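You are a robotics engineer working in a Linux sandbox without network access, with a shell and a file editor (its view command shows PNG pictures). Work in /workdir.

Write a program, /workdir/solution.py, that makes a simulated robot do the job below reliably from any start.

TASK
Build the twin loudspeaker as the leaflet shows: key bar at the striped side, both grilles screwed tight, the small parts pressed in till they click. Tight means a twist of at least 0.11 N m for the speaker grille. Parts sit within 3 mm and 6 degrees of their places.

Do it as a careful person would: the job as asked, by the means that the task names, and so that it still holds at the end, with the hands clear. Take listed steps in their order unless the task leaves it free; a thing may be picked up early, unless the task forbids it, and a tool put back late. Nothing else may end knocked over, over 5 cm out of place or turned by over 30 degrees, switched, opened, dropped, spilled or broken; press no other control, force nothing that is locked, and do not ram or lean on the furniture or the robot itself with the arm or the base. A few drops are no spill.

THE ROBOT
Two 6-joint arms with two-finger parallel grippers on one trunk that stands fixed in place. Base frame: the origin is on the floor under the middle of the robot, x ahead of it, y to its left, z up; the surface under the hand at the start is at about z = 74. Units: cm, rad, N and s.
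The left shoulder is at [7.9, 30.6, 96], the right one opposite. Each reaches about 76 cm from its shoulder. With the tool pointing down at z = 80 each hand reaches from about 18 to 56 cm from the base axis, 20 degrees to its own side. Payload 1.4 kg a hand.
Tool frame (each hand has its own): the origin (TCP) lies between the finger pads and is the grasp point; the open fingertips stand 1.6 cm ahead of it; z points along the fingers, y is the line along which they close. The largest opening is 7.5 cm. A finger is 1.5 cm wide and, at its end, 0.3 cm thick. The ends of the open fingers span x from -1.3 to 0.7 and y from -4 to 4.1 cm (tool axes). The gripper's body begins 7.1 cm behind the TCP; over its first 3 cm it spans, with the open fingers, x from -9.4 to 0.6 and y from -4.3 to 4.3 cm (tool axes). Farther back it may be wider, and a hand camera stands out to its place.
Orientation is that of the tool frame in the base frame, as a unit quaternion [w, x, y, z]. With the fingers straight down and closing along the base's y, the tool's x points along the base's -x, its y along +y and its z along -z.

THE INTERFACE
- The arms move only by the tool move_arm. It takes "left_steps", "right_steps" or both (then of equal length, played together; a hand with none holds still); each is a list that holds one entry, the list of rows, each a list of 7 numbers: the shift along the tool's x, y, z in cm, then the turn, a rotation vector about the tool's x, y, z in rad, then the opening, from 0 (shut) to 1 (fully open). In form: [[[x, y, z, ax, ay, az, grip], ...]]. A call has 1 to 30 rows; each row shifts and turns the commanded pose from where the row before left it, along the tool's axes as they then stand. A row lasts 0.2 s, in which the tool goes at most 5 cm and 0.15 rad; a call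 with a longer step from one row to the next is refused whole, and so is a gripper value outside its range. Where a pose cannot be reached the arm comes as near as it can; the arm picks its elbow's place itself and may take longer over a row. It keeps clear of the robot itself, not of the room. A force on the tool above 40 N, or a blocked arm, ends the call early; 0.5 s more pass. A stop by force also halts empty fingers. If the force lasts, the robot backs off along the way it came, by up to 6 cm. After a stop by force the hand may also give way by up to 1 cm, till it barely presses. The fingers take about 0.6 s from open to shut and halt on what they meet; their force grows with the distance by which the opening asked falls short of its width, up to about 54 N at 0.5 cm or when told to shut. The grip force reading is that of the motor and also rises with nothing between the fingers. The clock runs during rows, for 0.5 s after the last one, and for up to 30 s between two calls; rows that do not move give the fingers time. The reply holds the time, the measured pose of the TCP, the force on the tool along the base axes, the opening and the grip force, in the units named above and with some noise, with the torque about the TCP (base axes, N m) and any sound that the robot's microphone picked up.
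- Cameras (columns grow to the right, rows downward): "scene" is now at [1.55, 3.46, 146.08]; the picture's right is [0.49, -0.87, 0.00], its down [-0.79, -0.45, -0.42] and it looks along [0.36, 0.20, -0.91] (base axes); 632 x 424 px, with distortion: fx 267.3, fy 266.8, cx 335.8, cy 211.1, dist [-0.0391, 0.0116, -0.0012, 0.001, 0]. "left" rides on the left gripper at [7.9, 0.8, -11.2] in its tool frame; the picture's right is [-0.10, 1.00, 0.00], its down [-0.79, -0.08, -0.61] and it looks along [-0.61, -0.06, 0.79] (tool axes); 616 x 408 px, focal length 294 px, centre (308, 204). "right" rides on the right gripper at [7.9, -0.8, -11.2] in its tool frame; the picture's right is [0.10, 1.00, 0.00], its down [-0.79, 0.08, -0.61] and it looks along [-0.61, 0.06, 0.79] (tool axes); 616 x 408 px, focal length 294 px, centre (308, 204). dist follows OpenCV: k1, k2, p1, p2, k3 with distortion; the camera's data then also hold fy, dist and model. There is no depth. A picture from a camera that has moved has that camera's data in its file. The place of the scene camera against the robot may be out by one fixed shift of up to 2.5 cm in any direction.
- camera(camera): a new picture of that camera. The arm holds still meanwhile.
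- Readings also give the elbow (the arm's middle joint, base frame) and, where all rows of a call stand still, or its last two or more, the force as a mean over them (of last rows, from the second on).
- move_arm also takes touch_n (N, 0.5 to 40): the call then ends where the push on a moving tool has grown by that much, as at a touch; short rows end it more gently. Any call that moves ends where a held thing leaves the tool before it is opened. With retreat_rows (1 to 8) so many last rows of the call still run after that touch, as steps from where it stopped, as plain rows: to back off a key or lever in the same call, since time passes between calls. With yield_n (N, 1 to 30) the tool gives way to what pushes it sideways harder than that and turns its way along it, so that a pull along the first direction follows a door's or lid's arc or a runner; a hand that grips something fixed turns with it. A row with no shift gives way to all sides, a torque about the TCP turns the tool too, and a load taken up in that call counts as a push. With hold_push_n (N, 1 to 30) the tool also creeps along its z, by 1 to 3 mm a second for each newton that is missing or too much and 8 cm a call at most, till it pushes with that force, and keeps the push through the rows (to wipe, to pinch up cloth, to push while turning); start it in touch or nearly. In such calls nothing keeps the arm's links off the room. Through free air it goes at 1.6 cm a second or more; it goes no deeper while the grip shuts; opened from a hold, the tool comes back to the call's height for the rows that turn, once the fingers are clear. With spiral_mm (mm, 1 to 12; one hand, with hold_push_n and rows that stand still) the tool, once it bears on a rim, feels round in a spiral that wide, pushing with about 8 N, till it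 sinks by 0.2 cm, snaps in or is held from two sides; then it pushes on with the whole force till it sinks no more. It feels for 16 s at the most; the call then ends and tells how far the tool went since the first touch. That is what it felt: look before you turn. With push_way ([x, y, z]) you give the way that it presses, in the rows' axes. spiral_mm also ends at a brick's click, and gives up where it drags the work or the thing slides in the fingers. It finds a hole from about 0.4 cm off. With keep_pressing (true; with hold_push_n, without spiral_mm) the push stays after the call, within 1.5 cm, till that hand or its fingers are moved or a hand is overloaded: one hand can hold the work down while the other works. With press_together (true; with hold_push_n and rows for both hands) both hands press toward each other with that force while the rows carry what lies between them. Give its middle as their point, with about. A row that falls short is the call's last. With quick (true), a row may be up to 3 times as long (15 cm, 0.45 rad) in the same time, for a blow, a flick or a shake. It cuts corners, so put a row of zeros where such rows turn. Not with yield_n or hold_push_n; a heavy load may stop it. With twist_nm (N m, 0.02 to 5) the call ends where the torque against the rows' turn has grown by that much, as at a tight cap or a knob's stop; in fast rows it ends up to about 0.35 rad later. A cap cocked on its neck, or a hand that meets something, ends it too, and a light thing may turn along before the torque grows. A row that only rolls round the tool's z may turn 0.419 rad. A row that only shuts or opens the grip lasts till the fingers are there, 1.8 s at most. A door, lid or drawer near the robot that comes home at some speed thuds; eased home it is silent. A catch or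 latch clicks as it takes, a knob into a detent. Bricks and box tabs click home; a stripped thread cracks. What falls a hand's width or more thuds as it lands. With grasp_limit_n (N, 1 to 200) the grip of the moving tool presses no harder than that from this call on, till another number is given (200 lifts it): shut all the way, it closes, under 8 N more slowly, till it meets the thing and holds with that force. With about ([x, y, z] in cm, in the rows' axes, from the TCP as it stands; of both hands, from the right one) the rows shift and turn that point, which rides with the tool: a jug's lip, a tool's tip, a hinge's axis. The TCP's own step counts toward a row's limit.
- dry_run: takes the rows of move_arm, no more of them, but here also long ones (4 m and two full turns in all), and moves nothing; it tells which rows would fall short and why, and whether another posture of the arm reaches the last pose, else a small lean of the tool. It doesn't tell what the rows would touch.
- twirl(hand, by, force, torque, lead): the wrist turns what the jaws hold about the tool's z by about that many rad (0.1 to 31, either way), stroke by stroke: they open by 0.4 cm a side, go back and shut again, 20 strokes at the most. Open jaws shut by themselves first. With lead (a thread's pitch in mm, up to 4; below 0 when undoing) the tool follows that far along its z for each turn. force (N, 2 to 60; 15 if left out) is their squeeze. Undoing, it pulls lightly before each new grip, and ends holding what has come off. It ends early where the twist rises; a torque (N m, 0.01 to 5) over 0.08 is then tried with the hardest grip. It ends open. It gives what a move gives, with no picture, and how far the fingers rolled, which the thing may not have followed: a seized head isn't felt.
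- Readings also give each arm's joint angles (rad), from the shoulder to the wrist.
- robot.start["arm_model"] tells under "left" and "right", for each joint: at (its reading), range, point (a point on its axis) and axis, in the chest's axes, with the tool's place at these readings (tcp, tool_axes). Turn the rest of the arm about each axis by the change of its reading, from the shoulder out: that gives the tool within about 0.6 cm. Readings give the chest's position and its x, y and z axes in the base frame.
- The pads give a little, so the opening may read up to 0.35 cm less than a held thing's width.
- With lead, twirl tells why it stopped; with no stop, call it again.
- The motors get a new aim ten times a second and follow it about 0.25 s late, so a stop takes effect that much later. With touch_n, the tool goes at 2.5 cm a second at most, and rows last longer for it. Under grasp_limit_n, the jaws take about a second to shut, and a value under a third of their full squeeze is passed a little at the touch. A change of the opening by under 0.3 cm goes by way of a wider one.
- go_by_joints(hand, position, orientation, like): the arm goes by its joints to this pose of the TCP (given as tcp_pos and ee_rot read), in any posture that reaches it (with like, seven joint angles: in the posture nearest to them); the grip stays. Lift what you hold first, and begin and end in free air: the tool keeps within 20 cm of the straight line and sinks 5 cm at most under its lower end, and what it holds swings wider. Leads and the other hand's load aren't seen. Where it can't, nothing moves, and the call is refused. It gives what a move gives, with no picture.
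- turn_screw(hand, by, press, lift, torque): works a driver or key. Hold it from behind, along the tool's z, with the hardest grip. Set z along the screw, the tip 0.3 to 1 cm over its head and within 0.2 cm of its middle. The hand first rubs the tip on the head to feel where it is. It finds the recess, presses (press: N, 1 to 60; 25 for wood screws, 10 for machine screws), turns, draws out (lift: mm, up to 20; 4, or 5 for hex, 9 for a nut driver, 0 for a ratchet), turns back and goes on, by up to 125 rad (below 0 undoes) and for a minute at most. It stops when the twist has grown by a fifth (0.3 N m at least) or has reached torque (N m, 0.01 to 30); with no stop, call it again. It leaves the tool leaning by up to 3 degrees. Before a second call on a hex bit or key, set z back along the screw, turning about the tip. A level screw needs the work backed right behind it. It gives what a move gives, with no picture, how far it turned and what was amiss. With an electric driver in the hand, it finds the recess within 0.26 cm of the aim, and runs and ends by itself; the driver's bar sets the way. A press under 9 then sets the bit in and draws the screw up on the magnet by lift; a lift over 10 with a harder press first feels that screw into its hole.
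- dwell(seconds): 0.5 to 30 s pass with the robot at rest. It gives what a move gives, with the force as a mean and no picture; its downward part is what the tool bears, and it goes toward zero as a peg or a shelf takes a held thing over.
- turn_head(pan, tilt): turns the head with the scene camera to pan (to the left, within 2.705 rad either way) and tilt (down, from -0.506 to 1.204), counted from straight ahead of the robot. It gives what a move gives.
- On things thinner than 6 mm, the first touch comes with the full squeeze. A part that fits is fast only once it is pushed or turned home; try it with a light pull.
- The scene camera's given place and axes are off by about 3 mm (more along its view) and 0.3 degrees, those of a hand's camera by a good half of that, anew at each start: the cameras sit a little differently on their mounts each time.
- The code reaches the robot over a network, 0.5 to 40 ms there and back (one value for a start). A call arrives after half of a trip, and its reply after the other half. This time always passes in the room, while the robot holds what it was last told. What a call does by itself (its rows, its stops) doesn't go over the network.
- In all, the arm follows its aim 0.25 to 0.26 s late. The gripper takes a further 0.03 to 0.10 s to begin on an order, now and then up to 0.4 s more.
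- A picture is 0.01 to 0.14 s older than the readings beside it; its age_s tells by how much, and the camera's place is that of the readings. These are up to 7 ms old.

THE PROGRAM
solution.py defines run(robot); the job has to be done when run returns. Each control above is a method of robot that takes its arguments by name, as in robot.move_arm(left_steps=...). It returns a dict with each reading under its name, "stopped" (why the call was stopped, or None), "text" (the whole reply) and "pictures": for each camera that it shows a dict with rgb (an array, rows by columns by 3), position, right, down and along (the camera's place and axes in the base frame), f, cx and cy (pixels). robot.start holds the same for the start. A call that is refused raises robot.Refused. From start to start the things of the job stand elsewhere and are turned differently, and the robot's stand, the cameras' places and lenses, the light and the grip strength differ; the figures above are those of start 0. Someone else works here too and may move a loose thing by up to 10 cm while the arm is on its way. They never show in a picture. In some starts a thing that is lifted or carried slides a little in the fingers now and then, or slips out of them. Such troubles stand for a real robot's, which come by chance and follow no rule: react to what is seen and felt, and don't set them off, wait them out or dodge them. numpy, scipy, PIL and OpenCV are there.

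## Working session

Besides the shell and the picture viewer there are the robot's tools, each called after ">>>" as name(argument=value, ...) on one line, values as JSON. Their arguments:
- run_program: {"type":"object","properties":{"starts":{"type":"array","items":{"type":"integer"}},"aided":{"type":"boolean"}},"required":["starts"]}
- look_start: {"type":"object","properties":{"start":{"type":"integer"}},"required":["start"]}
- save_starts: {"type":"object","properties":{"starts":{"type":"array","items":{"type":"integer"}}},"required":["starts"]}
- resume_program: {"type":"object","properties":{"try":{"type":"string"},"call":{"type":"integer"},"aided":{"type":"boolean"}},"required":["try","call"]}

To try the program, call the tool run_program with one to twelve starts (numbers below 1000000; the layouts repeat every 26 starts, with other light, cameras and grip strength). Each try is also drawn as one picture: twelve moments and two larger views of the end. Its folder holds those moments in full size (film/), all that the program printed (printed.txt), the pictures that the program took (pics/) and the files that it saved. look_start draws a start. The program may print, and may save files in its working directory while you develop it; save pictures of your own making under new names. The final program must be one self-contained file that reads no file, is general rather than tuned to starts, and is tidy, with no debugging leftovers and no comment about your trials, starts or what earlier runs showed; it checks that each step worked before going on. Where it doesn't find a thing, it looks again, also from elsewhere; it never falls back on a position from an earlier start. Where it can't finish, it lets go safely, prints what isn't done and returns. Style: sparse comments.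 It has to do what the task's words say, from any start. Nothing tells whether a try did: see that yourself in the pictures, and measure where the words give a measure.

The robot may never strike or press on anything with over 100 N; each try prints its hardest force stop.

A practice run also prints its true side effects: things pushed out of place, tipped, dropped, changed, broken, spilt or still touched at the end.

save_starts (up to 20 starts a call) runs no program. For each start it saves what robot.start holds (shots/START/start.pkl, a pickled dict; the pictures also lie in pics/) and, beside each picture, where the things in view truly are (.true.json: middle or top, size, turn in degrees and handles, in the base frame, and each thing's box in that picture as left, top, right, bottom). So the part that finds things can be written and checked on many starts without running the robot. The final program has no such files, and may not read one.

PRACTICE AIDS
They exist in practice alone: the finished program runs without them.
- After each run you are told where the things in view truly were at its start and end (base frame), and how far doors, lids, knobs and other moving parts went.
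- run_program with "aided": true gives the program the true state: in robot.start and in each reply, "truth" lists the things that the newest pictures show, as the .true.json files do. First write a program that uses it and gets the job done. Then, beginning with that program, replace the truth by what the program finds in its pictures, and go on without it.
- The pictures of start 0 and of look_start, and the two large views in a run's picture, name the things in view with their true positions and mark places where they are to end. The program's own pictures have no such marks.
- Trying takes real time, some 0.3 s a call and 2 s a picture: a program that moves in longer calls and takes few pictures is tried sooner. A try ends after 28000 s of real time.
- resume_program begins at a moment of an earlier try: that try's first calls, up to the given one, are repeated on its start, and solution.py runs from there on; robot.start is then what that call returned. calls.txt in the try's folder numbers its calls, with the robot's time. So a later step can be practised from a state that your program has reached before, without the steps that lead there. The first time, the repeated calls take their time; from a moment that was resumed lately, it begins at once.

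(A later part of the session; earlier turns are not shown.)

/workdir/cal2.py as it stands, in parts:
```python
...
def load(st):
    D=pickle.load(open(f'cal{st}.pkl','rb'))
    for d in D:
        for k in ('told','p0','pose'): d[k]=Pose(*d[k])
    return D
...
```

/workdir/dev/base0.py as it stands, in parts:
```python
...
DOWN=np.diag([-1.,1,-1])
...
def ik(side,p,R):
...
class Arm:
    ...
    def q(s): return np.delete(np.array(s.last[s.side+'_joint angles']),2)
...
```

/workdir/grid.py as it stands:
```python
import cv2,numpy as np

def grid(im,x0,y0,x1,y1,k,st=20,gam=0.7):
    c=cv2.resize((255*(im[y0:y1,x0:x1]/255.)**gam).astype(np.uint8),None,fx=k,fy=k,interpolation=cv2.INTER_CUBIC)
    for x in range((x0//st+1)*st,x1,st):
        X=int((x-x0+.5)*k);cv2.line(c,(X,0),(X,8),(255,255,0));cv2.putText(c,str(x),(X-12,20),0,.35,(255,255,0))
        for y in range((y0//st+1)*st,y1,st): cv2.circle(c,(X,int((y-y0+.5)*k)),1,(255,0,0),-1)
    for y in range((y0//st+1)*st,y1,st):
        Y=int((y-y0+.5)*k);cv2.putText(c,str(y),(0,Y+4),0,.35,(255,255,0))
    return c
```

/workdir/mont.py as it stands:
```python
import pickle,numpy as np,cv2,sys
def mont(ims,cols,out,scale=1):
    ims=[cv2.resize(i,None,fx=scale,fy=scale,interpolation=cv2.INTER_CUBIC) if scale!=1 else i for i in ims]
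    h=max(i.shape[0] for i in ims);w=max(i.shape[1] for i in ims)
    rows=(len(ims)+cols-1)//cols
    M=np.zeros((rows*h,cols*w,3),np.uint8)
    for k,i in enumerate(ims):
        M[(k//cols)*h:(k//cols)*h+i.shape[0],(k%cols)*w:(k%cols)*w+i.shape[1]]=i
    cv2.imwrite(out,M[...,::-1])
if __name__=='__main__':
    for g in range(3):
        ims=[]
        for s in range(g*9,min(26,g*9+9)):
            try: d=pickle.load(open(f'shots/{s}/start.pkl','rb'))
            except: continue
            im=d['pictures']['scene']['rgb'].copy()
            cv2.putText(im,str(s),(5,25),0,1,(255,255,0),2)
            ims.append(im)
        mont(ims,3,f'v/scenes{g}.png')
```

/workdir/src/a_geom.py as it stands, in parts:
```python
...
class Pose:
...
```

View /workdir/v/a.png

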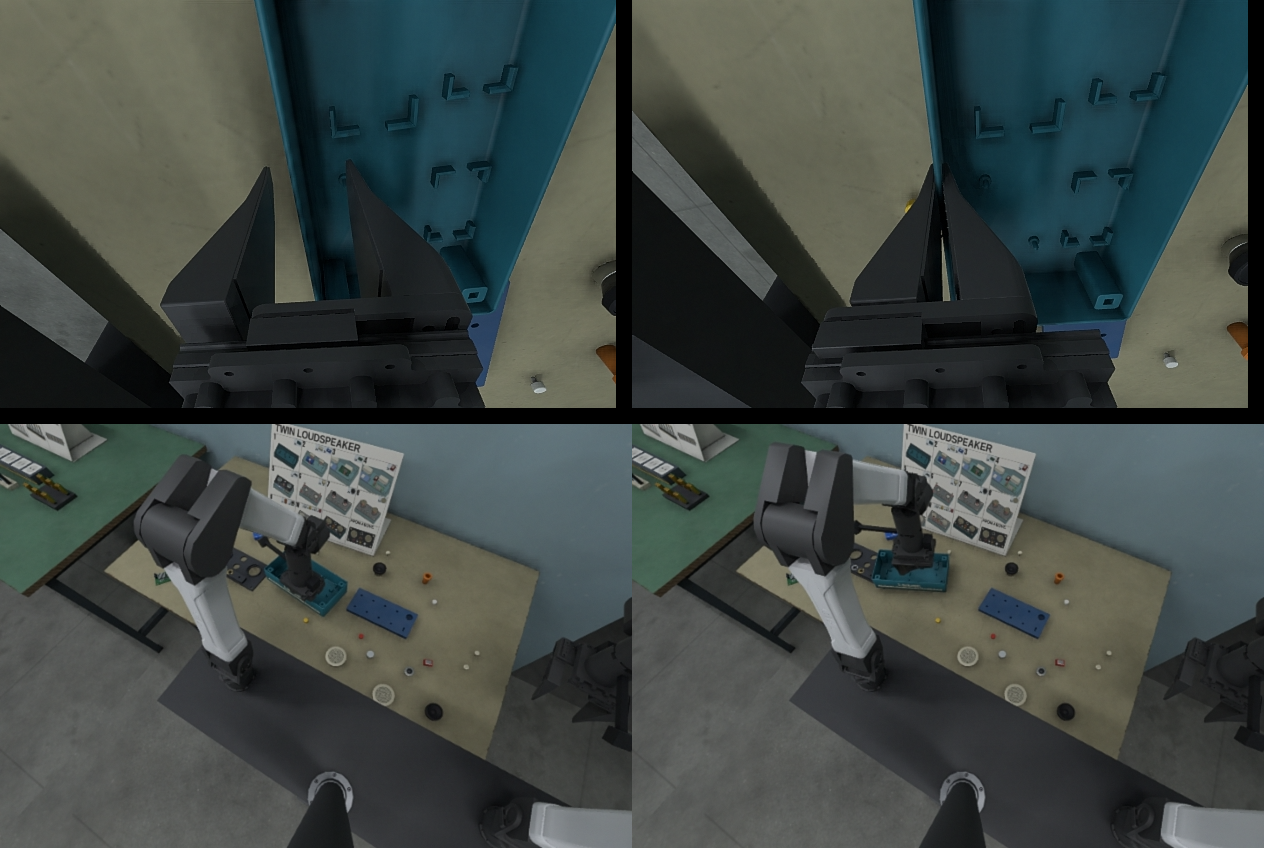

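```bash
cd /workdir; cat > t1.py <<'E'
from lib import *
ims=[]
D=pickle.load(open('runs/007_start19/out.pkl','rb'))
print(len(D),[type(x) for x in D[0]])
for d in D: print([x if not isinstance(x,dict) else list(x)[:4] for x in d])
for s in (3,4):
    d=pickle.load(open(f'shots/{s}/start.pkl','rb'))
    for side in SIDES:
        ims.append(grid(d['pictures'][side]['rgb'],110,140,520,310,2,20,.5))
mont(ims,2,'v/a.png')
print(d['pictures']['left'].keys(), d['pictures']['left']['position'],d['pictures']['left']['right'])
E
python t1.py
```

```text
2 [<class 'tuple'>, <class 'tuple'>, <class 'tuple'>, <class 'tuple'>, <class 'tuple'>, <class 'tuple'>, <class 'tuple'>, <class 'tuple'>, <class 'tuple'>, <class 'tuple'>, <class 'tuple'>, <class 'tuple'>, <class 'tuple'>, <class 'tuple'>, <class 'tuple'>, <class 'tuple'>, <class 'tuple'>, <class 'tuple'>]
[('finger', 'left', {'stopped': None, 'text': 'taken', 'taken': '', 'pictures': {'left': {'position': array([22.33, 26.89, 95.95]), 'right': array([0.06, 1.  , 0.07]), 'down': array([ 0.02, -0.08,  1.  ]), 'along': array([ 1.  , -0.06, -0.02]), 'f': 293.7, 'cx': 308.0, 'cy': 204.0, 'age_s': 0.049, 'rgb': array([[[ 92,  91,  72],
        [ 93,  92,  72],
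        [ 93,  91,  71],
        ...,
        [129, 129, 101],
        [129, 130, 101],
        [130, 130, 101]],

       [[ 87,  85,  66],
        [ 89,  88,  68],
        [ 89,  87,  68],
        ...,
        [129, 129, 101],
        [130, 130, 102],
        [131, 131, 103]],

       [[ 89,  88,  69],
        [ 89,  88,  69],
        [ 91,  90,  71],
        ...,
        [130, 129, 102],
        [130, 129, 102],
        [130, 130, 103]],

       ...,

       [[140, 152, 148],
        [140, 153, 148],
        [140, 153, 148],
        ...,
        [146, 161, 155],
        [146, 160, 155],
        [146, 159, 154]],

       [[141, 153, 149],
        [139, 152, 148],
        [140, 153, 148],
        ...,
        [146, 161, 155],
        [145, 160, 154],
        [147, 161, 155]],

       [[139, 152, 148],
        [139, 153, 148],
        [139, 153, 148],
        ...,
        [145, 159, 154],
        [148, 161, 156],
        [147, 160, 155]]], shape=(408, 616, 3), dtype=uint8)}}}), ('finger', 'right', {'stopped': None, 'text': 'taken', 'taken': '', 'pictures': {'right': {'position': array([ 22.34, -26.85,  95.89]), 'right': array([-0.07,  0.99, -0.08]), 'down': array([0.01, 0.08, 1.  ]), 'along': array([ 1.  ,  0.07, -0.02]), 'f': 293.7, 'cx': 308.0, 'cy': 204.0, 'age_s': 0.036, 'rgb': array([[[ 29,  31,  33],
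        [ 30,  33,  33],
        [ 31,  34,  34],
        ...,
        [ 22,  48,  52],
        [ 25,  50,  53],
        [ 25,  50,  53]],

       [[ 31,  34,  34],
        [ 31,  34,  33],
        [ 31,  34,  33],
        ...,
        [ 22,  49,  53],
        [ 23,  48,  52],
        [ 22,  48,  51]],

       [[ 31,  35,  34],
        [ 32,  36,  35],
        [ 32,  36,  34],
        ...,
        [ 24,  52,  55],
        [ 23,  50,  54],
        [ 23,  49,  52]],

       ...,

       [[ 44,  52,  54],
        [ 44,  53,  55],
        [ 44,  53,  55],
        ...,
        [153, 174, 175],
        [153, 173, 174],
        [152, 172, 174]],

       [[ 44,  53,  55],
        [ 44,  53,  55],
        [ 45,  54,  55],
        ...,
        [152, 173, 173],
        [153, 174, 175],
        [153, 173, 175]],

       [[ 44,  53,  55],
        [ 45,  54,  55],
        [ 43,  52,  53],
        ...,
        [152, 173, 174],
        [152, 173, 174],
        [153, 173, 176]]], shape=(408, 616, 3), dtype=uint8)}}}), ('finger', 'left', {'stopped': None, 'text': 'taken', 'taken': '', 'pictures': {'left': {'position': array([22.34, 26.89, 95.91]), 'right': array([0.06, 1.  , 0.07]), 'down': array([ 0.02, -0.08,  1.  ]), 'along': array([ 1.  , -0.06, -0.02]), 'f': 293.7, 'cx': 308.0, 'cy': 204.0, 'age_s': 0.025, 'rgb': array([[[ 98,  98,  77],
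        [ 97,  97,  76],
        [ 98,  96,  77],
        ...,
        [136, 134, 106],
        [138, 136, 108],
        [138, 138, 108]],

       [[ 91,  90,  70],
        [ 93,  92,  72],
        [ 95,  94,  74],
        ...,
        [138, 136, 108],
        [138, 136, 108],
        [139, 139, 110]],

       [[ 93,  91,  73],
        [ 93,  92,  73],
        [ 94,  92,  74],
        ...,
        [138, 137, 109],
        [138, 137, 109],
        [138, 137, 109]],

       ...,

       [[147, 161, 155],
        [147, 160, 156],
        [148, 160, 156],
        ...,
        [152, 166, 161],
        [153, 168, 163],
        [152, 167, 162]],

       [[146, 160, 154],
        [147, 160, 156],
        [148, 160, 156],
        ...,
        [153, 167, 162],
        [154, 169, 164],
        [154, 169, 163]],

       [[149, 163, 156],
        [148, 162, 156],
        [148, 160, 156],
        ...,
        [153, 167, 163],
        [154, 169, 164],
        [154, 169, 163]]], shape=(408, 616, 3), dtype=uint8)}}}), ('finger', 'right', {'stopped': None, 'text': 'taken', 'taken': '', 'pictures': {'right': {'position': array([ 22.34, -26.85,  95.88]), 'right': array([-0.07,  0.99, -0.08]), 'down': array([0.01, 0.08, 1.  ]), 'along': array([ 1.  ,  0.07, -0.02]), 'f': 293.7, 'cx': 308.0, 'cy': 204.0, 'age_s': 0.022, 'rgb': array([[[ 33,  35,  36],
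        [ 34,  37,  37],
        [ 31,  35,  35],
        ...,
        [ 24,  51,  55],
        [ 26,  52,  56],
        [ 25,  52,  55]],

       [[ 34,  36,  36],
        [ 34,  37,  37],
        [ 32,  36,  36],
        ...,
        [ 24,  51,  55],
        [ 23,  50,  53],
        [ 24,  51,  54]],

       [[ 35,  38,  37],
        [ 34,  38,  37],
        [ 33,  37,  37],
        ...,
        [ 26,  54,  57],
        [ 26,  54,  57],
        [ 24,  52,  56]],

       ...,

       [[ 48,  56,  59],
        [ 47,  56,  58],
        [ 49,  58,  59],
        ...,
        [160, 180, 183],
        [161, 182, 185],
        [162, 182, 186]],

       [[ 46,  54,  56],
        [ 48,  57,  59],
        [ 48,  57,  58],
        ...,
        [160, 181, 183],
        [160, 181, 184],
        [161, 182, 185]],

       [[ 45,  54,  56],
        [ 48,  57,  58],
        [ 47,  57,  59],
        ...,
        [159, 180, 182],
        [160, 181, 184],
        [159, 181, 183]]], shape=(408, 616, 3), dtype=uint8)}}}), ('finger', 'left', {'stopped': None, 'text': 'taken', 'taken': '', 'pictures': {'left': {'position': array([22.24, 26.9 , 95.86]), 'right': array([0.06, 1.  , 0.07]), 'down': array([ 0.02, -0.08,  1.  ]), 'along': array([ 1.  , -0.06, -0.02]), 'f': 293.7, 'cx': 308.0, 'cy': 204.0, 'age_s': 0.036, 'rgb': array([[[ 98,  96,  76],
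        [ 96,  96,  76],
        [ 96,  96,  76],
        ...,
        [136, 134, 105],
        [135, 133, 104],
        [136, 134, 105]],

       [[ 92,  91,  71],
        [ 93,  93,  73],
        [ 93,  94,  73],
        ...,
        [136, 135, 106],
        [137, 136, 106],
        [137, 136, 107]],

       [[ 91,  92,  71],
        [ 93,  93,  73],
        [ 92,  93,  73],
        ...,
        [137, 137, 107],
        [137, 136, 106],
        [137, 136, 107]],

       ...,

       [[145, 158, 155],
        [145, 158, 154],
        [145, 159, 154],
        ...,
        [152, 166, 161],
        [152, 167, 160],
        [153, 167, 161]],

       [[146, 160, 156],
        [147, 160, 156],
        [144, 158, 153],
        ...,
        [152, 166, 161],
        [154, 168, 162],
        [154, 169, 162]],

       [[145, 161, 156],
        [144, 159, 154],
        [146, 159, 155],
        ...,
        [152, 165, 160],
        [152, 167, 161],
        [153, 169, 162]]], shape=(408, 616, 3), dtype=uint8)}}}), ('finger', 'right', {'stopped': None, 'text': 'taken', 'taken': '', 'pictures': {'right': {'position': array([ 22.39, -26.87,  95.86]), 'right': array([-0.07,  0.99, -0.08]), 'down': array([0.01, 0.08, 1.  ]), 'along': array([ 1.  ,  0.07, -0.02]), 'f': 293.7, 'cx': 308.0, 'cy': 204.0, 'age_s': 0.024, 'rgb': array([[[ 31,  34,  34],
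        [ 31,  35,  35],
        [ 31,  35,  35],
        ...,
        [ 25,  53,  56],
        [ 26,  53,  56],
        [ 25,  52,  56]],

       [[ 31,  34,  34],
        [ 32,  35,  35],
        [ 32,  35,  35],
        ...,
        [ 26,  55,  58],
        [ 25,  54,  57],
        [ 25,  53,  56]],

       [[ 33,  37,  37],
        [ 34,  38,  37],
        [ 34,  38,  37],
        ...,
        [ 28,  56,  60],
        [ 26,  54,  58],
        [ 26,  54,  58]],

       ...,

       [[ 46,  55,  57],
        [ 46,  55,  57],
        [ 45,  54,  56],
        ...,
        [158, 179, 181],
        [158, 179, 181],
        [158, 179, 181]],

       [[ 46,  55,  56],
        [ 46,  55,  57],
        [ 45,  54,  56],
        ...,
        [158, 179, 181],
        [157, 179, 181],
        [158, 179, 181]],

       [[ 47,  56,  57],
        [ 46,  55,  56],
        [ 47,  56,  56],
        ...,
        [157, 178, 181],
        [157, 178, 181],
        [156, 177, 179]]], shape=(408, 616, 3), dtype=uint8)}}}), ('finger', 'left', {'stopped': None, 'text': 'taken', 'taken': '', 'pictures': {'left': {'position': array([22.23, 26.89, 95.85]), 'right': array([0.06, 1.  , 0.07]), 'down': array([ 0.02, -0.08,  1.  ]), 'along': array([ 1.  , -0.06, -0.02]), 'f': 293.7, 'cx': 308.0, 'cy': 204.0, 'age_s': 0.046, 'rgb': array([[[ 95,  94,  74],
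        [ 95,  94,  74],
        [ 93,  92,  73],
        ...,
        [131, 130, 101],
        [133, 132, 104],
        [133, 132, 104]],

       [[ 89,  89,  69],
        [ 92,  91,  72],
        [ 91,  90,  72],
        ...,
        [133, 132, 103],
        [133, 132, 104],
        [134, 133, 104]],

       [[ 89,  88,  69],
        [ 90,  89,  70],
        [ 91,  90,  71],
        ...,
        [134, 134, 104],
        [134, 133, 104],
        [134, 132, 104]],

       ...,

       [[142, 155, 151],
        [141, 155, 151],
        [142, 156, 152],
        ...,
        [148, 163, 157],
        [149, 163, 158],
        [149, 163, 158]],

       [[142, 155, 152],
        [142, 156, 153],
        [144, 158, 154],
        ...,
        [149, 163, 158],
        [150, 164, 159],
        [148, 162, 157]],

       [[142, 155, 152],
        [143, 156, 153],
        [143, 156, 152],
        ...,
        [150, 163, 158],
        [149, 162, 157],
        [150, 163, 159]]], shape=(408, 616, 3), dtype=uint8)}}}), ('finger', 'right', {'stopped': None, 'text': 'taken', 'taken': '', 'pictures': {'right': {'position': array([ 22.36, -26.82,  95.86]), 'right': array([-0.07,  0.99, -0.08]), 'down': array([0.01, 0.08, 1.  ]), 'along': array([ 1.  ,  0.06, -0.02]), 'f': 293.7, 'cx': 308.0, 'cy': 204.0, 'age_s': 0.043, 'rgb': array([[[ 31,  35,  35],
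        [ 33,  36,  37],
        [ 30,  33,  34],
        ...,
        [ 25,  52,  56],
        [ 23,  50,  54],
        [ 21,  50,  54]],

       [[ 32,  36,  35],
        [ 31,  35,  34],
        [ 31,  34,  34],
        ...,
        [ 24,  53,  57],
        [ 24,  52,  56],
        [ 22,  50,  54]],

       [[ 31,  35,  34],
        [ 31,  34,  33],
        [ 31,  35,  34],
        ...,
        [ 26,  55,  59],
        [ 25,  53,  57],
        [ 24,  52,  56]],

       ...,

       [[ 45,  54,  55],
        [ 43,  52,  54],
        [ 43,  52,  53],
        ...,
        [153, 174, 176],
        [153, 174, 177],
        [154, 175, 177]],

       [[ 43,  52,  53],
        [ 43,  52,  54],
        [ 43,  52,  53],
        ...,
        [153, 173, 177],
        [153, 174, 176],
        [151, 172, 174]],

       [[ 44,  53,  53],
        [ 42,  52,  53],
        [ 41,  51,  52],
        ...,
        [151, 171, 175],
        [153, 173, 176],
        [153, 173, 176]]], shape=(408, 616, 3), dtype=uint8)}}}), ('finger', 'left', {'stopped': None, 'text': 'taken', 'taken': '', 'pictures': {'left': {'position': array([22.25, 26.9 , 95.85]), 'right': array([0.06, 1.  , 0.07]), 'down': array([ 0.02, -0.08,  1.  ]), 'along': array([ 1.  , -0.06, -0.02]), 'f': 293.7, 'cx': 308.0, 'cy': 204.0, 'age_s': 0.022, 'rgb': array([[[ 96,  94,  77],
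        [ 95,  95,  76],
        [ 95,  96,  75],
        ...,
        [132, 132, 103],
        [132, 132, 104],
        [134, 132, 104]],

       [[ 90,  88,  69],
        [ 91,  91,  71],
        [ 92,  92,  72],
        ...,
        [133, 133, 104],
        [134, 134, 106],
        [133, 133, 105]],

       [[ 92,  90,  71],
        [ 91,  90,  71],
        [ 92,  91,  72],
        ...,
        [134, 133, 104],
        [133, 133, 105],
        [134, 133, 105]],

       ...,

       [[144, 157, 153],
        [143, 156, 152],
        [144, 157, 153],
        ...,
        [150, 165, 160],
        [150, 164, 159],
        [150, 164, 159]],

       [[144, 157, 152],
        [144, 157, 153],
        [144, 156, 152],
        ...,
        [150, 164, 160],
        [149, 164, 159],
        [149, 163, 159]],

       [[141, 154, 149],
        [143, 156, 152],
        [144, 157, 153],
        ...,
        [150, 164, 159],
        [149, 164, 160],
        [150, 164, 161]]], shape=(408, 616, 3), dtype=uint8)}}}), ('finger', 'right', {'stopped': None, 'text': 'taken', 'taken': '', 'pictures': {'right': {'position': array([ 22.38, -26.85,  95.85]), 'right': array([-0.07,  0.99, -0.08]), 'down': array([0.01, 0.08, 1.  ]), 'along': array([ 1.  ,  0.07, -0.02]), 'f': 293.7, 'cx': 308.0, 'cy': 204.0, 'age_s': 0.042, 'rgb': array([[[ 30,  35,  34],
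        [ 30,  34,  34],
        [ 31,  35,  35],
        ...,
        [ 24,  52,  55],
        [ 24,  50,  55],
        [ 23,  50,  55]],

       [[ 31,  35,  35],
        [ 30,  34,  34],
        [ 30,  34,  35],
        ...,
        [ 25,  53,  57],
        [ 25,  52,  56],
        [ 24,  51,  55]],

       [[ 31,  35,  34],
        [ 32,  35,  35],
        [ 31,  34,  34],
        ...,
        [ 26,  54,  57],
        [ 25,  53,  56],
        [ 26,  54,  58]],

       ...,

       [[ 44,  52,  54],
        [ 44,  51,  53],
        [ 44,  50,  53],
        ...,
        [151, 171, 173],
        [152, 172, 174],
        [151, 172, 174]],

       [[ 45,  53,  55],
        [ 44,  51,  53],
        [ 45,  52,  54],
        ...,
        [151, 172, 174],
        [152, 173, 174],
        [152, 173, 174]],

       [[ 45,  53,  56],
        [ 44,  52,  54],
        [ 44,  52,  54],
        ...,
        [151, 172, 174],
        [150, 171, 173],
        [151, 173, 174]]], shape=(408, 616, 3), dtype=uint8)}}}), ('side', 'left', {'stopped': None, 'text': 'taken', 'taken': '', 'pictures': {'left': {'position': array([ 33.65,  27.2 , 106.73]), 'right': array([ 1.  , -0.07,  0.06]), 'down': array([-0.08, -0.31,  0.95]), 'along': array([-0.05, -0.95, -0.31]), 'f': 293.7, 'cx': 308.0, 'cy': 204.0, 'age_s': 0.036, 'rgb': array([[[ 67,  69,  70],
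        [ 65,  69,  70],
        [ 66,  70,  71],
        ...,
        [118, 117,  93],
        [116, 114,  91],
        [113, 111,  89]],

       [[ 67,  70,  71],
        [ 65,  68,  70],
        [ 65,  69,  70],
        ...,
        [109, 108,  84],
        [108, 106,  83],
        [102, 100,  78]],

       [[ 67,  69,  70],
        [ 66,  69,  70],
        [ 66,  69,  70],
        ...,
        [107, 106,  82],
        [105, 104,  81],
        [103, 102,  79]],

       ...,

       [[144, 158, 152],
        [144, 158, 152],
        [145, 159, 153],
        ...,
        [142, 156, 150],
        [144, 157, 152],
        [144, 157, 152]],

       [[145, 160, 155],
        [144, 159, 153],
        [145, 159, 153],
        ...,
        [143, 157, 151],
        [144, 156, 151],
        [144, 157, 152]],

       [[144, 159, 153],
        [144, 159, 152],
< truncated lines 526-867 >
...elbow: [12.09, 33.06, 121.84]\nright_tcp_pos: [34.05, -6.62, 84.81]\nright_ee_rot: [-0.033, -0.299, 0.953, -0.031]\nright_force: [0.1, -0.9, 1.3]\nright_ft_torque: [0.09, -0.01, 0.07]\nright_gripper_width: 7.49\nright_gripper_force: 0.0\nright_joint angles: [0.698, 0.698, 0.0, 1.429, 1.1, 1.602, 0.093]\nright_elbow: [20.33, -17.74, 116.19]\nright joints allow a turn about the tool's z of: [1.92, -2.269]\nchest position: [-0.01, -0.01, 96.0]\nchest axes: [[1.0, 0.0, 0.0], [0.0, 1.0, 0.0], [0.0, 0.0, 1.0]]\nhead pan, tilt: [-0.07, 1.103]", 'clock': 45.4, 'left_tcp_pos': [29.9, 44.93, 100.07], 'left_ee_rot': [0.002, -0.001, 1.0, 0.003], 'left_force': [-1.4, -0.4, -0.5], 'left_ft_torque': [0.04, 0.01, 0.01], 'left_gripper_width': 7.49, 'left_gripper_force': 0.0, 'left_joint angles': [-0.483, 0.18, 0.0, 1.546, 1.41, 1.574, -0.482], 'left_elbow': [12.09, 33.06, 121.84], 'right_tcp_pos': [34.05, -6.62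, 84.81], 'right_ee_rot': [-0.033, -0.299, 0.953, -0.031], 'right_force': [0.1, -0.9, 1.3], 'right_ft_torque': [0.09, -0.01, 0.07], 'right_gripper_width': 7.49, 'right_gripper_force': 0.0, 'right_joint angles': [0.698, 0.698, 0.0, 1.429, 1.1, 1.602, 0.093], 'right_elbow': [20.33, -17.74, 116.19], "right joints allow a turn about the tool's z of": [1.92, -2.269], 'chest position': [-0.01, -0.01, 96.0], 'chest axes': [[1.0, 0.0, 0.0], [0.0, 1.0, 0.0], [0.0, 0.0, 1.0]], 'head pan, tilt': [-0.07, 1.103], 'pictures': {}}), (array([2., 2., 2., 2., 2., 2.]), array([1.77, 1.41, 1.63, 1.97, 1.67, 1.49]), {'stopped': None, 'text': "clock: 46.7\nleft_tcp_pos: [29.9, 44.93, 100.07]\nleft_ee_rot: [0.002, -0.001, 1.0, 0.003]\nleft_force: [-1.7, -1.1, -1.4]\nleft_mean force: [-1.9, -0.4, -1.07]\nleft_ft_torque: [0.03, -0.02, -0.04]\nleft_gripper_width: 7.49\nleft_gripper_force: 0.1\nleft_joint angles: [-0.483, 0.18, 0.0, 1.546, 1.41, 1.574, -0.482]\nleft_elbow: [12.09, 33.06, 121.84]\nright_tcp_pos: [34.04, -6.61, 84.81]\nright_ee_rot: [-0.033, -0.299, 0.953, -0.031]\nright_force: [-0.1, 0.4, 1.7]\nright_mean force: [0.2, -0.11, 1.3]\nright_ft_torque: [0.06, -0.01, 0.02]\nright_gripper_width: 7.49\nright_gripper_force: 0.1\nright_joint angles: [0.698, 0.698, 0.0, 1.431, 1.1, 1.6, 0.093]\nright_elbow: [20.33, -17.74, 116.19]\nright joints allow a turn about the tool's z of: [1.92, -2.269]\nchest position: [-0.01, -0.01, 96.0]\nchest axes: [[1.0, 0.0, 0.0], [0.0, 1.0, 0.0], [0.0, 0.0, 1.0]]\nhead pan, tilt: [-0.07, 1.103]", 'clock': 46.7, 'left_tcp_pos': [29.9, 44.93, 100.07], 'left_ee_rot': [0.002, -0.001, 1.0, 0.003], 'left_force': [-1.7, -1.1, -1.4], 'left_mean force': [-1.9, -0.4, -1.07], 'left_ft_torque': [0.03, -0.02, -0.04], 'left_gripper_width': 7.49, 'left_gripper_force': 0.1, 'left_joint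 angles': [-0.483, 0.18, 0.0, 1.546, 1.41, 1.574, -0.482], 'left_elbow': [12.09, 33.06, 121.84], 'right_tcp_pos': [34.04, -6.61, 84.81], 'right_ee_rot': [-0.033, -0.299, 0.953, -0.031], 'right_force': [-0.1, 0.4, 1.7], 'right_mean force': [0.2, -0.11, 1.3], 'right_ft_torque': [0.06, -0.01, 0.02], 'right_gripper_width': 7.49, 'right_gripper_force': 0.1, 'right_joint angles': [0.698, 0.698, 0.0, 1.431, 1.1, 1.6, 0.093], 'right_elbow': [20.33, -17.74, 116.19], "right joints allow a turn about the tool's z of": [1.92, -2.269], 'chest position': [-0.01, -0.01, 96.0], 'chest axes': [[1.0, 0.0, 0.0], [0.0, 1.0, 0.0], [0.0, 0.0, 1.0]], 'head pan, tilt': [-0.07, 1.103], 'pictures': {}}), (array([0., 0., 0., 0., 0., 0.]), array([0.05, 0.89, 0.31, 0.37, 0.18, 0.17]), {'stopped': None, 'text': "clock: 47.6\nleft_tcp_pos: [29.91, 44.92, 100.07]\nleft_ee_rot: [0.002, -0.001, 1.0, 0.003]\nleft_force: [-1.8, -1.1, -1.4]\nleft_ft_torque: [0.01, -0.03, -0.05]\nleft_gripper_width: 7.49\nleft_gripper_force: 0.1\nleft_joint angles: [-0.483, 0.18, 0.0, 1.546, 1.41, 1.574, -0.482]\nleft_elbow: [12.09, 33.06, 121.84]\nright_tcp_pos: [35.58, -6.29, 85.33]\nright_ee_rot: [-0.012, -0.295, 0.955, -0.007]\nright_force: [2.8, 2.7, 0.0]\nright_ft_torque: [-0.08, -0.01, -0.04]\nright_gripper_width: 7.49\nright_gripper_force: 0.0\nright_joint angles: [0.668, 0.689, 0.0, 1.408, 1.072, 1.574, 0.07]\nright_elbow: [20.88, -18.23, 116.52]\nright joints allow a turn about the tool's z of: [1.92, -2.094]\nchest position: [-0.01, -0.01, 96.0]\nchest axes: [[1.0, 0.0, 0.0], [0.0, 1.0, 0.0], [0.0, 0.0, 1.0]]\nhead pan, tilt: [-0.07, 1.103]", 'clock': 47.6, 'left_tcp_pos': [29.91, 44.92, 100.07], 'left_ee_rot': [0.002, -0.001, 1.0, 0.003], 'left_force': [-1.8, -1.1, -1.4], 'left_ft_torque': [0.01, -0.03, -0.05], 'left_gripper_width':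 7.49, 'left_gripper_force': 0.1, 'left_joint angles': [-0.483, 0.18, 0.0, 1.546, 1.41, 1.574, -0.482], 'left_elbow': [12.09, 33.06, 121.84], 'right_tcp_pos': [35.58, -6.29, 85.33], 'right_ee_rot': [-0.012, -0.295, 0.955, -0.007], 'right_force': [2.8, 2.7, 0.0], 'right_ft_torque': [-0.08, -0.01, -0.04], 'right_gripper_width': 7.49, 'right_gripper_force': 0.0, 'right_joint angles': [0.668, 0.689, 0.0, 1.408, 1.072, 1.574, 0.07], 'right_elbow': [20.88, -18.23, 116.52], "right joints allow a turn about the tool's z of": [1.92, -2.094], 'chest position': [-0.01, -0.01, 96.0], 'chest axes': [[1.0, 0.0, 0.0], [0.0, 1.0, 0.0], [0.0, 0.0, 1.0]], 'head pan, tilt': [-0.07, 1.103], 'pictures': {}}), (array([0., 0., 0., 0., 0., 0.]), array([0.05, 0.89, 0.31, 0.37, 0.18, 0.17]), {'stopped': None, 'text': "clock: 48.9\nleft_tcp_pos: [29.91, 44.93, 100.08]\nleft_ee_rot: [0.002, -0.001, 1.0, 0.003]\nleft_force: [-1.8, -0.4, -1.6]\nleft_mean force: [-1.79, -0.52, -0.74]\nleft_ft_torque: [0.02, -0.02, -0.04]\nleft_gripper_width: 7.49\nleft_gripper_force: 0.0\nleft_joint angles: [-0.483, 0.18, 0.0, 1.546, 1.41, 1.574, -0.482]\nleft_elbow: [12.09, 33.06, 121.84]\nright_tcp_pos: [35.6, -6.3, 85.34]\nright_ee_rot: [-0.012, -0.295, 0.955, -0.007]\nright_force: [0.0, 0.9, -1.5]\nright_mean force: [0.77, 1.03, -2.02]\nright_ft_torque: [-0.04, 0.0, -0.04]\nright_gripper_width: 7.49\nright_gripper_force: 0.1\nright_joint angles: [0.668, 0.689, 0.0, 1.408, 1.072, 1.574, 0.07]\nright_elbow: [20.74, -18.11, 116.23]\nright joints allow a turn about the tool's z of: [1.92, -2.094]\nchest position: [-0.01, -0.01, 96.0]\nchest axes: [[1.0, 0.0, 0.0], [0.0, 1.0, 0.0], [0.0, 0.0, 1.0]]\nhead pan, tilt: [-0.07, 1.103]", 'clock': 48.9, 'left_tcp_pos': [29.91, 44.93, 100.08], 'left_ee_rot': [0.002, -0.001, 1.0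, 0.003], 'left_force': [-1.8, -0.4, -1.6], 'left_mean force': [-1.79, -0.52, -0.74], 'left_ft_torque': [0.02, -0.02, -0.04], 'left_gripper_width': 7.49, 'left_gripper_force': 0.0, 'left_joint angles': [-0.483, 0.18, 0.0, 1.546, 1.41, 1.574, -0.482], 'left_elbow': [12.09, 33.06, 121.84], 'right_tcp_pos': [35.6, -6.3, 85.34], 'right_ee_rot': [-0.012, -0.295, 0.955, -0.007], 'right_force': [0.0, 0.9, -1.5], 'right_mean force': [0.77, 1.03, -2.02], 'right_ft_torque': [-0.04, 0.0, -0.04], 'right_gripper_width': 7.49, 'right_gripper_force': 0.1, 'right_joint angles': [0.668, 0.689, 0.0, 1.408, 1.072, 1.574, 0.07], 'right_elbow': [20.74, -18.11, 116.23], "right joints allow a turn about the tool's z of": [1.92, -2.094], 'chest position': [-0.01, -0.01, 96.0], 'chest axes': [[1.0, 0.0, 0.0], [0.0, 1.0, 0.0], [0.0, 0.0, 1.0]], 'head pan, tilt': [-0.07, 1.103], 'pictures': {}}), (array([-2., -2., -2., -2., -2., -2.]), array([-1.84, -1.28, -2.04, -1.75, -1.71, -1.72]), {'stopped': None, 'text': "clock: 49.7\nleft_tcp_pos: [29.92, 44.92, 100.07]\nleft_ee_rot: [0.002, -0.001, 1.0, 0.003]\nleft_force: [-2.6, -0.3, -1.1]\nleft_ft_torque: [0.02, -0.02, -0.04]\nleft_gripper_width: 7.49\nleft_gripper_force: 0.0\nleft_joint angles: [-0.483, 0.18, 0.0, 1.546, 1.41, 1.574, -0.482]\nleft_elbow: [12.09, 33.06, 121.84]\nright_tcp_pos: [38.19, -5.47, 87.49]\nright_ee_rot: [0.037, -0.295, 0.954, 0.029]\nright_force: [6.3, 5.7, -0.2]\nright_ft_torque: [-0.14, 0.07, 0.0]\nright_gripper_width: 7.49\nright_gripper_force: 0.0\nright_joint angles: [0.635, 0.651, 0.0, 1.367, 1.035, 1.541, 0.037]\nright_elbow: [20.6, -19.44, 117.22]\nright joints allow a turn about the tool's z of: [2.094, -2.094]\nchest position: [-0.01, -0.01, 96.0]\nchest axes: [[1.0, 0.0, 0.0], [0.0, 1.0, 0.0], [0.0, 0.0, 1.0]]\nhead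 pan, tilt: [-0.07, 1.103]", 'clock': 49.7, 'left_tcp_pos': [29.92, 44.92, 100.07], 'left_ee_rot': [0.002, -0.001, 1.0, 0.003], 'left_force': [-2.6, -0.3, -1.1], 'left_ft_torque': [0.02, -0.02, -0.04], 'left_gripper_width': 7.49, 'left_gripper_force': 0.0, 'left_joint angles': [-0.483, 0.18, 0.0, 1.546, 1.41, 1.574, -0.482], 'left_elbow': [12.09, 33.06, 121.84], 'right_tcp_pos': [38.19, -5.47, 87.49], 'right_ee_rot': [0.037, -0.295, 0.954, 0.029], 'right_force': [6.3, 5.7, -0.2], 'right_ft_torque': [-0.14, 0.07, 0.0], 'right_gripper_width': 7.49, 'right_gripper_force': 0.0, 'right_joint angles': [0.635, 0.651, 0.0, 1.367, 1.035, 1.541, 0.037], 'right_elbow': [20.6, -19.44, 117.22], "right joints allow a turn about the tool's z of": [2.094, -2.094], 'chest position': [-0.01, -0.01, 96.0], 'chest axes': [[1.0, 0.0, 0.0], [0.0, 1.0, 0.0], [0.0, 0.0, 1.0]], 'head pan, tilt': [-0.07, 1.103], 'pictures': {}}), (array([-2., -2., -2., -2., -2., -2.]), array([-1.84, -1.28, -2.04, -2.04, -1.71, -1.72]), {'stopped': None, 'text': "clock: 51.0\nleft_tcp_pos: [29.91, 44.93, 100.08]\nleft_ee_rot: [0.002, -0.001, 1.0, 0.003]\nleft_force: [-2.1, -0.3, -1.2]\nleft_mean force: [-1.91, -0.81, -1.17]\nleft_ft_torque: [0.04, -0.03, -0.03]\nleft_gripper_width: 7.49\nleft_gripper_force: 0.0\nleft_joint angles: [-0.483, 0.18, 0.0, 1.546, 1.41, 1.574, -0.482]\nleft_elbow: [12.09, 33.06, 121.84]\nright_tcp_pos: [38.25, -5.42, 87.52]\nright_ee_rot: [0.039, -0.295, 0.954, 0.029]\nright_force: [2.7, 2.5, 0.1]\nright_mean force: [3.54, 3.34, -0.36]\nright_ft_torque: [-0.05, -0.01, -0.02]\nright_gripper_width: 7.49\nright_gripper_force: 0.0\nright_joint angles: [0.635, 0.651, 0.0, 1.367, 1.03, 1.541, 0.037]\nright_elbow: [20.6, -19.44, 117.22]\nright joints allow a turn about the tool's z of: [2.094,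 -2.094]\nchest position: [-0.01, -0.01, 96.0]\nchest axes: [[1.0, 0.0, 0.0], [0.0, 1.0, 0.0], [0.0, 0.0, 1.0]]\nhead pan, tilt: [-0.07, 1.103]", 'clock': 51.0, 'left_tcp_pos': [29.91, 44.93, 100.08], 'left_ee_rot': [0.002, -0.001, 1.0, 0.003], 'left_force': [-2.1, -0.3, -1.2], 'left_mean force': [-1.91, -0.81, -1.17], 'left_ft_torque': [0.04, -0.03, -0.03], 'left_gripper_width': 7.49, 'left_gripper_force': 0.0, 'left_joint angles': [-0.483, 0.18, 0.0, 1.546, 1.41, 1.574, -0.482], 'left_elbow': [12.09, 33.06, 121.84], 'right_tcp_pos': [38.25, -5.42, 87.52], 'right_ee_rot': [0.039, -0.295, 0.954, 0.029], 'right_force': [2.7, 2.5, 0.1], 'right_mean force': [3.54, 3.34, -0.36], 'right_ft_torque': [-0.05, -0.01, -0.02], 'right_gripper_width': 7.49, 'right_gripper_force': 0.0, 'right_joint angles': [0.635, 0.651, 0.0, 1.367, 1.03, 1.541, 0.037], 'right_elbow': [20.6, -19.44, 117.22], "right joints allow a turn about the tool's z of": [2.094, -2.094], 'chest position': [-0.01, -0.01, 96.0], 'chest axes': [[1.0, 0.0, 0.0], [0.0, 1.0, 0.0], [0.0, 0.0, 1.0]], 'head pan, tilt': [-0.07, 1.103], 'pictures': {}}), (array([0., 0., 0., 0., 0., 0.]), array([-0.23, -0.88, -0.43,  0.02, -0.1 , -0.46]), {'stopped': None, 'text': "clock: 51.7\nleft_tcp_pos: [29.91, 44.94, 100.08]\nleft_ee_rot: [0.002, -0.001, 1.0, 0.003]\nleft_force: [-0.3, -1.4, -0.8]\nleft_ft_torque: [0.03, 0.0, -0.01]\nleft_gripper_width: 7.49\nleft_gripper_force: 0.0\nleft_joint angles: [-0.483, 0.18, 0.0, 1.546, 1.41, 1.574, -0.482]\nleft_elbow: [12.09, 33.06, 121.84]\nright_tcp_pos: [36.35, -5.86, 86.72]\nright_ee_rot: [0.01, -0.297, 0.955, 0.005]\nright_force: [0.7, 0.0, 2.1]\nright_ft_torque: [0.03, 0.07, 0.04]\nright_gripper_width: 7.49\nright_gripper_force: 0.1\nright_joint angles: [0.663, 0.658, 0.0, 1.395, 1.066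, 1.569, 0.059]\nright_elbow: [20.26, -19.07, 117.03]\nright joints allow a turn about the tool's z of: [2.094, -2.094]\nchest position: [-0.01, -0.01, 96.0]\nchest axes: [[1.0, 0.0, 0.0], [0.0, 1.0, 0.0], [0.0, 0.0, 1.0]]\nhead pan, tilt: [-0.07, 1.103]", 'clock': 51.7, 'left_tcp_pos': [29.91, 44.94, 100.08], 'left_ee_rot': [0.002, -0.001, 1.0, 0.003], 'left_force': [-0.3, -1.4, -0.8], 'left_ft_torque': [0.03, 0.0, -0.01], 'left_gripper_width': 7.49, 'left_gripper_force': 0.0, 'left_joint angles': [-0.483, 0.18, 0.0, 1.546, 1.41, 1.574, -0.482], 'left_elbow': [12.09, 33.06, 121.84], 'right_tcp_pos': [36.35, -5.86, 86.72], 'right_ee_rot': [0.01, -0.297, 0.955, 0.005], 'right_force': [0.7, 0.0, 2.1], 'right_ft_torque': [0.03, 0.07, 0.04], 'right_gripper_width': 7.49, 'right_gripper_force': 0.1, 'right_joint angles': [0.663, 0.658, 0.0, 1.395, 1.066, 1.569, 0.059], 'right_elbow': [20.26, -19.07, 117.03], "right joints allow a turn about the tool's z of": [2.094, -2.094], 'chest position': [-0.01, -0.01, 96.0], 'chest axes': [[1.0, 0.0, 0.0], [0.0, 1.0, 0.0], [0.0, 0.0, 1.0]], 'head pan, tilt': [-0.07, 1.103], 'pictures': {}}), (array([0., 0., 0., 0., 0., 0.]), array([-0.23, -0.88, -0.43,  0.02, -0.22, -0.46]), {'stopped': None, 'text': "clock: 53.0\nleft_tcp_pos: [29.91, 44.93, 100.08]\nleft_ee_rot: [0.002, -0.001, 1.0, 0.003]\nleft_force: [-1.2, -0.6, -1.0]\nleft_mean force: [-1.63, -0.54, -0.84]\nleft_ft_torque: [0.05, 0.0, -0.01]\nleft_gripper_width: 7.49\nleft_gripper_force: 0.0\nleft_joint angles: [-0.483, 0.18, 0.0, 1.546, 1.41, 1.574, -0.482]\nleft_elbow: [12.09, 33.06, 121.84]\nright_tcp_pos: [36.32, -5.85, 86.7]\nright_ee_rot: [0.009, -0.297, 0.955, 0.006]\nright_force: [0.0, -0.3, 0.9]\nright_mean force: [-0.34, -1.06, 1.42]\nright_ft_torque: [0.0, -0.02, 0.05]\nright_gripper_width: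 7.49\nright_gripper_force: 0.1\nright_joint angles: [0.663, 0.658, 0.0, 1.395, 1.066, 1.567, 0.059]\nright_elbow: [20.26, -19.07, 117.03]\nright joints allow a turn about the tool's z of: [2.094, -2.094]\nchest position: [-0.01, -0.01, 96.0]\nchest axes: [[1.0, 0.0, 0.0], [0.0, 1.0, 0.0], [0.0, 0.0, 1.0]]\nhead pan, tilt: [-0.07, 1.103]", 'clock': 53.0, 'left_tcp_pos': [29.91, 44.93, 100.08], 'left_ee_rot': [0.002, -0.001, 1.0, 0.003], 'left_force': [-1.2, -0.6, -1.0], 'left_mean force': [-1.63, -0.54, -0.84], 'left_ft_torque': [0.05, 0.0, -0.01], 'left_gripper_width': 7.49, 'left_gripper_force': 0.0, 'left_joint angles': [-0.483, 0.18, 0.0, 1.546, 1.41, 1.574, -0.482], 'left_elbow': [12.09, 33.06, 121.84], 'right_tcp_pos': [36.32, -5.85, 86.7], 'right_ee_rot': [0.009, -0.297, 0.955, 0.006], 'right_force': [0.0, -0.3, 0.9], 'right_mean force': [-0.34, -1.06, 1.42], 'right_ft_torque': [0.0, -0.02, 0.05], 'right_gripper_width': 7.49, 'right_gripper_force': 0.1, 'right_joint angles': [0.663, 0.658, 0.0, 1.395, 1.066, 1.567, 0.059], 'right_elbow': [20.26, -19.07, 117.03], "right joints allow a turn about the tool's z of": [2.094, -2.094], 'chest position': [-0.01, -0.01, 96.0], 'chest axes': [[1.0, 0.0, 0.0], [0.0, 1.0, 0.0], [0.0, 0.0, 1.0]], 'head pan, tilt': [-0.07, 1.103], 'pictures': {}})]
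dict_keys(['position', 'right', 'down', 'along', 'f', 'cx', 'cy', 'age_s', 'rgb']) [ 22.91  13.85 107.91] [0.1 1.  0. ]
```

View /workdir/v/a.png

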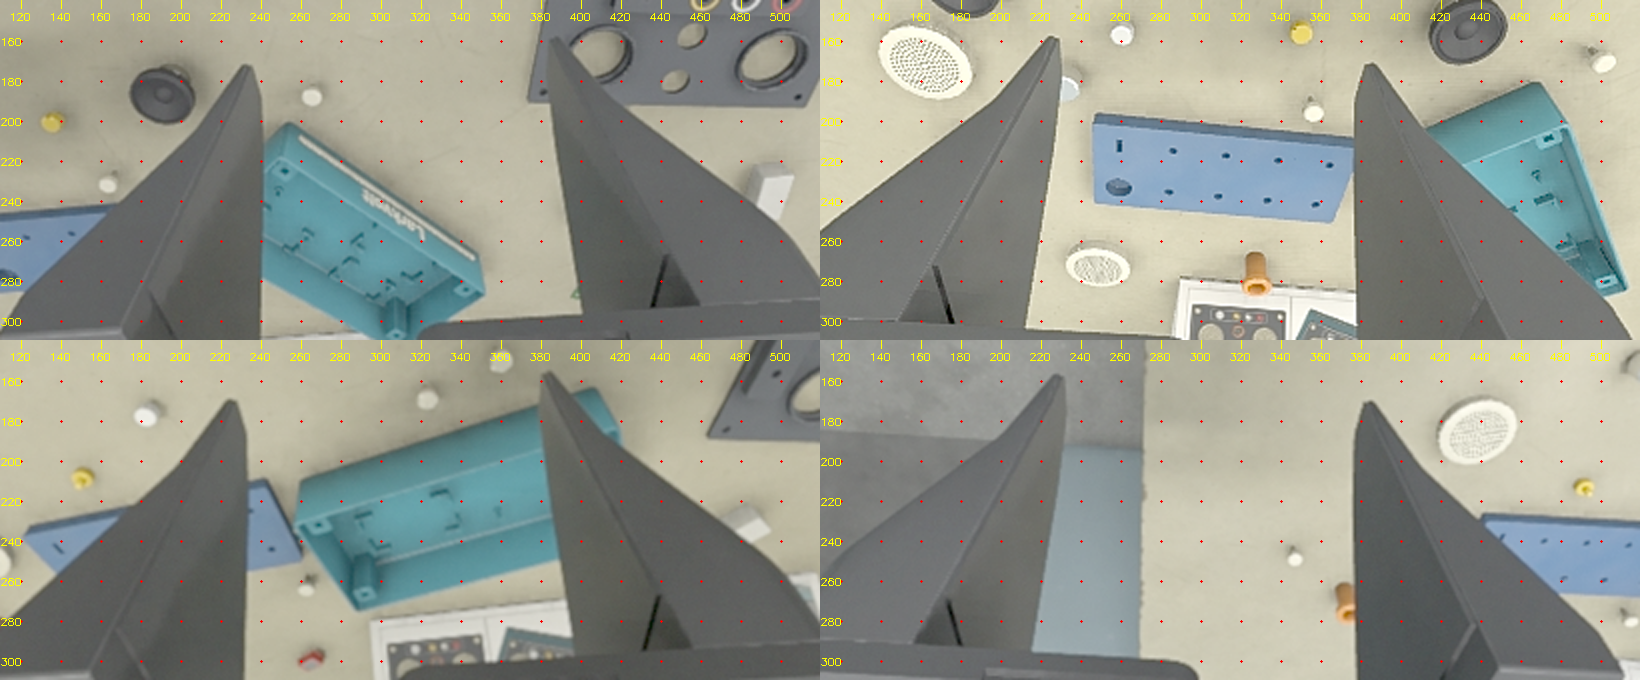

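```bash
cd /workdir; cat > truths.py <<'E'
import json,numpy as np
def truth(s,d=None):
    out=[]
    for cam in ('scene','left','right'):
        for t in json.load(open(f'shots/{s}/pics/000_{cam}.true.json'))['things']:
            if not any(o['name']==t['name'] and o['centre']==t['centre'] for o in out): out.append(t)
    return out
if __name__=='__main__':
  for s in range(26):
    T=truth(s)
    far=sorted([(round(min(np.hypot(t['centre'][0]-6,t['centre'][1]-y) for y in (30,-30))),t['name'].split()[-1]) for t in T])[::-1][:3]
    c=[t for t in T if t['name']=='speaker case']
    print(s,len(T),c and (c[0]['centre'][:2],c[0]['yaw']),[(t['name'],t['tilt'],t['centre'][2]) for t in T if t.get('tilt',0)>2 ],far)
  print(set(t['name'] for s in range(26) for t in truth(s)))
E
python truths.py; python - <<'E'
from truths import *
for t in truth(4):
    if 'button' in t['name'] or 'knob' in t['name'] or 'rivet' in t['name']: print(t)
E
```

```text
0 16 ([40.6, 34.0], -96.0) [] [(63, 'pad'), (62, 'tube'), (56, 'pack')]
1 16 ([62.1, -3.2], -93.0) [] [(67, 'driver'), (62, 'case'), (60, 'pad')]
2 16 ([53.0, 5.0], -90.0) [] [(55, 'tweeter'), (53, 'case'), (52, 'rivet')]
3 16 ([59.7, 8.7], -139.0) [] [(67, 'grille'), (65, 'board'), (62, 'rivet')]
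4 16 ([54.5, 14.0], 98.0) [] [(72, 'module'), (68, 'pack'), (66, 'tweeter')]
5 16 ([53.0, 15.0], -90.0) [('tweeter', 3, 75.1)] [(66, 'driver'), (65, 'button'), (62, 'rivet')]
6 16 ([55.4, 5.0], 91.0) [] [(62, 'module'), (61, 'rivet'), (59, 'pad')]
7 16 ([53.8, 10.2], -98.0) [] [(61, 'tube'), (61, 'module'), (54, 'plate')]
8 16 ([54.8, -4.7], -92.0) [] [(60, 'driver'), (55, 'case'), (54, 'pad')]
9 16 ([57.0, 14.8], 0.0) [('radio module', 38, 74.9)] [(74, 'driver'), (66, 'tweeter'), (65, 'pad')]
10 16 ([53.0, 5.0], -90.0) [] [(67, 'module'), (65, 'tweeter'), (61, 'driver')]
11 16 ([52.9, 3.7], -92.0) [] [(69, 'driver'), (67, 'rivet'), (63, 'driver')]
12 16 ([54.7, 5.9], 107.0) [] [(72, 'module'), (60, 'rivet'), (59, 'rivet')]
13 16 ([55.6, 7.7], -64.0) [] [(72, 'driver'), (61, 'pad'), (54, 'pack')]
14 16 ([54.7, 6.5], -89.0) [] [(61, 'module'), (54, 'case'), (53, 'pad')]
15 16 ([58.3, -3.7], 100.0) [] [(64, 'pad'), (59, 'case'), (56, 'grille')]
16 16 ([52.4, 3.5], -89.0) [] [(64, 'rivet'), (64, 'rivet'), (60, 'pad')]
17 16 ([50.6, 5.9], -88.0) [] [(65, 'tweeter'), (63, 'driver'), (58, 'tube')]
18 16 ([54.7, 17.1], -93.0) [] [(72, 'pad'), (64, 'tweeter'), (64, 'tube')]
19 16 ([53.0, 10.0], -90.0) [] [(68, 'driver'), (63, 'pack'), (57, 'plate')]
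20 16 ([28.6, -26.1], 75.0) [] [(58, 'pad'), (53, 'driver'), (50, 'pack')]
21 16 ([40.2, 29.1], 6.0) [] [(63, 'tube'), (61, 'driver'), (54, 'driver')]
22 16 ([54.0, 10.0], -104.0) [] [(71, 'rivet'), (69, 'pad'), (65, 'module')]
23 16 ([53.0, 10.0], -90.0) [] [(64, 'rivet'), (59, 'board'), (58, 'tube')]
24 16 ([55.9, 17.5], -101.0) [] [(67, 'rivet'), (63, 'pack'), (62, 'rivet')]
25 16 ([32.6, 26.8], -180.0) [] [(74, 'pad'), (59, 'tweeter'), (55, 'board')]
{'battery pack', 'damping pad', 'speaker driver', 'push rivet', 'speaker case', 'bass tube', 'amplifier board', 'white button', 'radio module', 'baffle plate', 'speaker grille', 'tweeter', 'red button'}
{'name': 'push rivet', 'centre': [44.6, 13.0, 75.0], 'size': [1.4, 1.4, 2.0], 'yaw': -139.0, 'tilt': 0, 'foot_top_z': [74.0, 75.9]}
{'name': 'push rivet', 'centre': [43.0, 18.0, 75.0], 'size': [1.4, 1.4, 2.0], 'yaw': 21.0, 'tilt': 0, 'foot_top_z': [74.0, 75.9]}
{'name': 'push rivet', 'centre': [61.5, -0.7, 75.0], 'size': [1.4, 1.4, 2.0], 'yaw': 177.0, 'tilt': 0, 'foot_top_z': [74.0, 75.9]}
{'name': 'push rivet', 'centre': [54.9, -36.1, 75.0], 'size': [1.4, 1.4, 2.0], 'yaw': -1.0, 'tilt': 0, 'foot_top_z': [74.0, 75.9], 'box': [524, 231, 530, 236]}
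```

```bash
cd /workdir; cat > t1.py <<'E'
from lib import *
d=pickle.load(open(f'shots/4/start.pkl','rb'))
mont([grid(d['pictures']['left']['rgb'],125,185,175,235,8,100,.9),grid(d['pictures']['right']['rgb'],467,188,517,238,8,100,.9)],2,'v/a.png')
for pitch in (0,10,20,30,35,40,45,50):
    R=ry(-np.radians(pitch))@DOWN
    out=[]
    for z in (75.5,82,88):
        rs=[r for r in np.arange(5,90,.5) if (q:=ik('right',Pose([6+r,-30,z],R))) is not None and np.all(q>Q_LO+.03) and np.all(q<Q_HI-.03) and q[2]>.6]
        out.append((rs[0],rs[-1]))
    print(pitch,np.array(out).ravel(),(R@[7.9,0,-11.2])[2])
E
python t1.py
```

```text
0 [ 6.5 48.   5.  47.   5.  45.5] 11.2
10 [10.5 52.   5.  51.5  5.  49.5] 9.65802623016798
20 [15.  56.5  5.  55.5  5.  54. ] 7.8225982205293905
30 [19.5 60.5 12.5 60.   5.5 58.5] 5.749484522385713
35 [21.5 62.5 16.5 62.   8.  60.5] 4.643249048863443
40 [23.5 64.5 20.  64.  10.5 63. ] 3.5016756464088923
45 [25.5 66.5 23.  66.  13.  65. ] 2.333452377915607
50 [27.  68.  25.5 68.  15.  67. ] 1.1474701278493136
```

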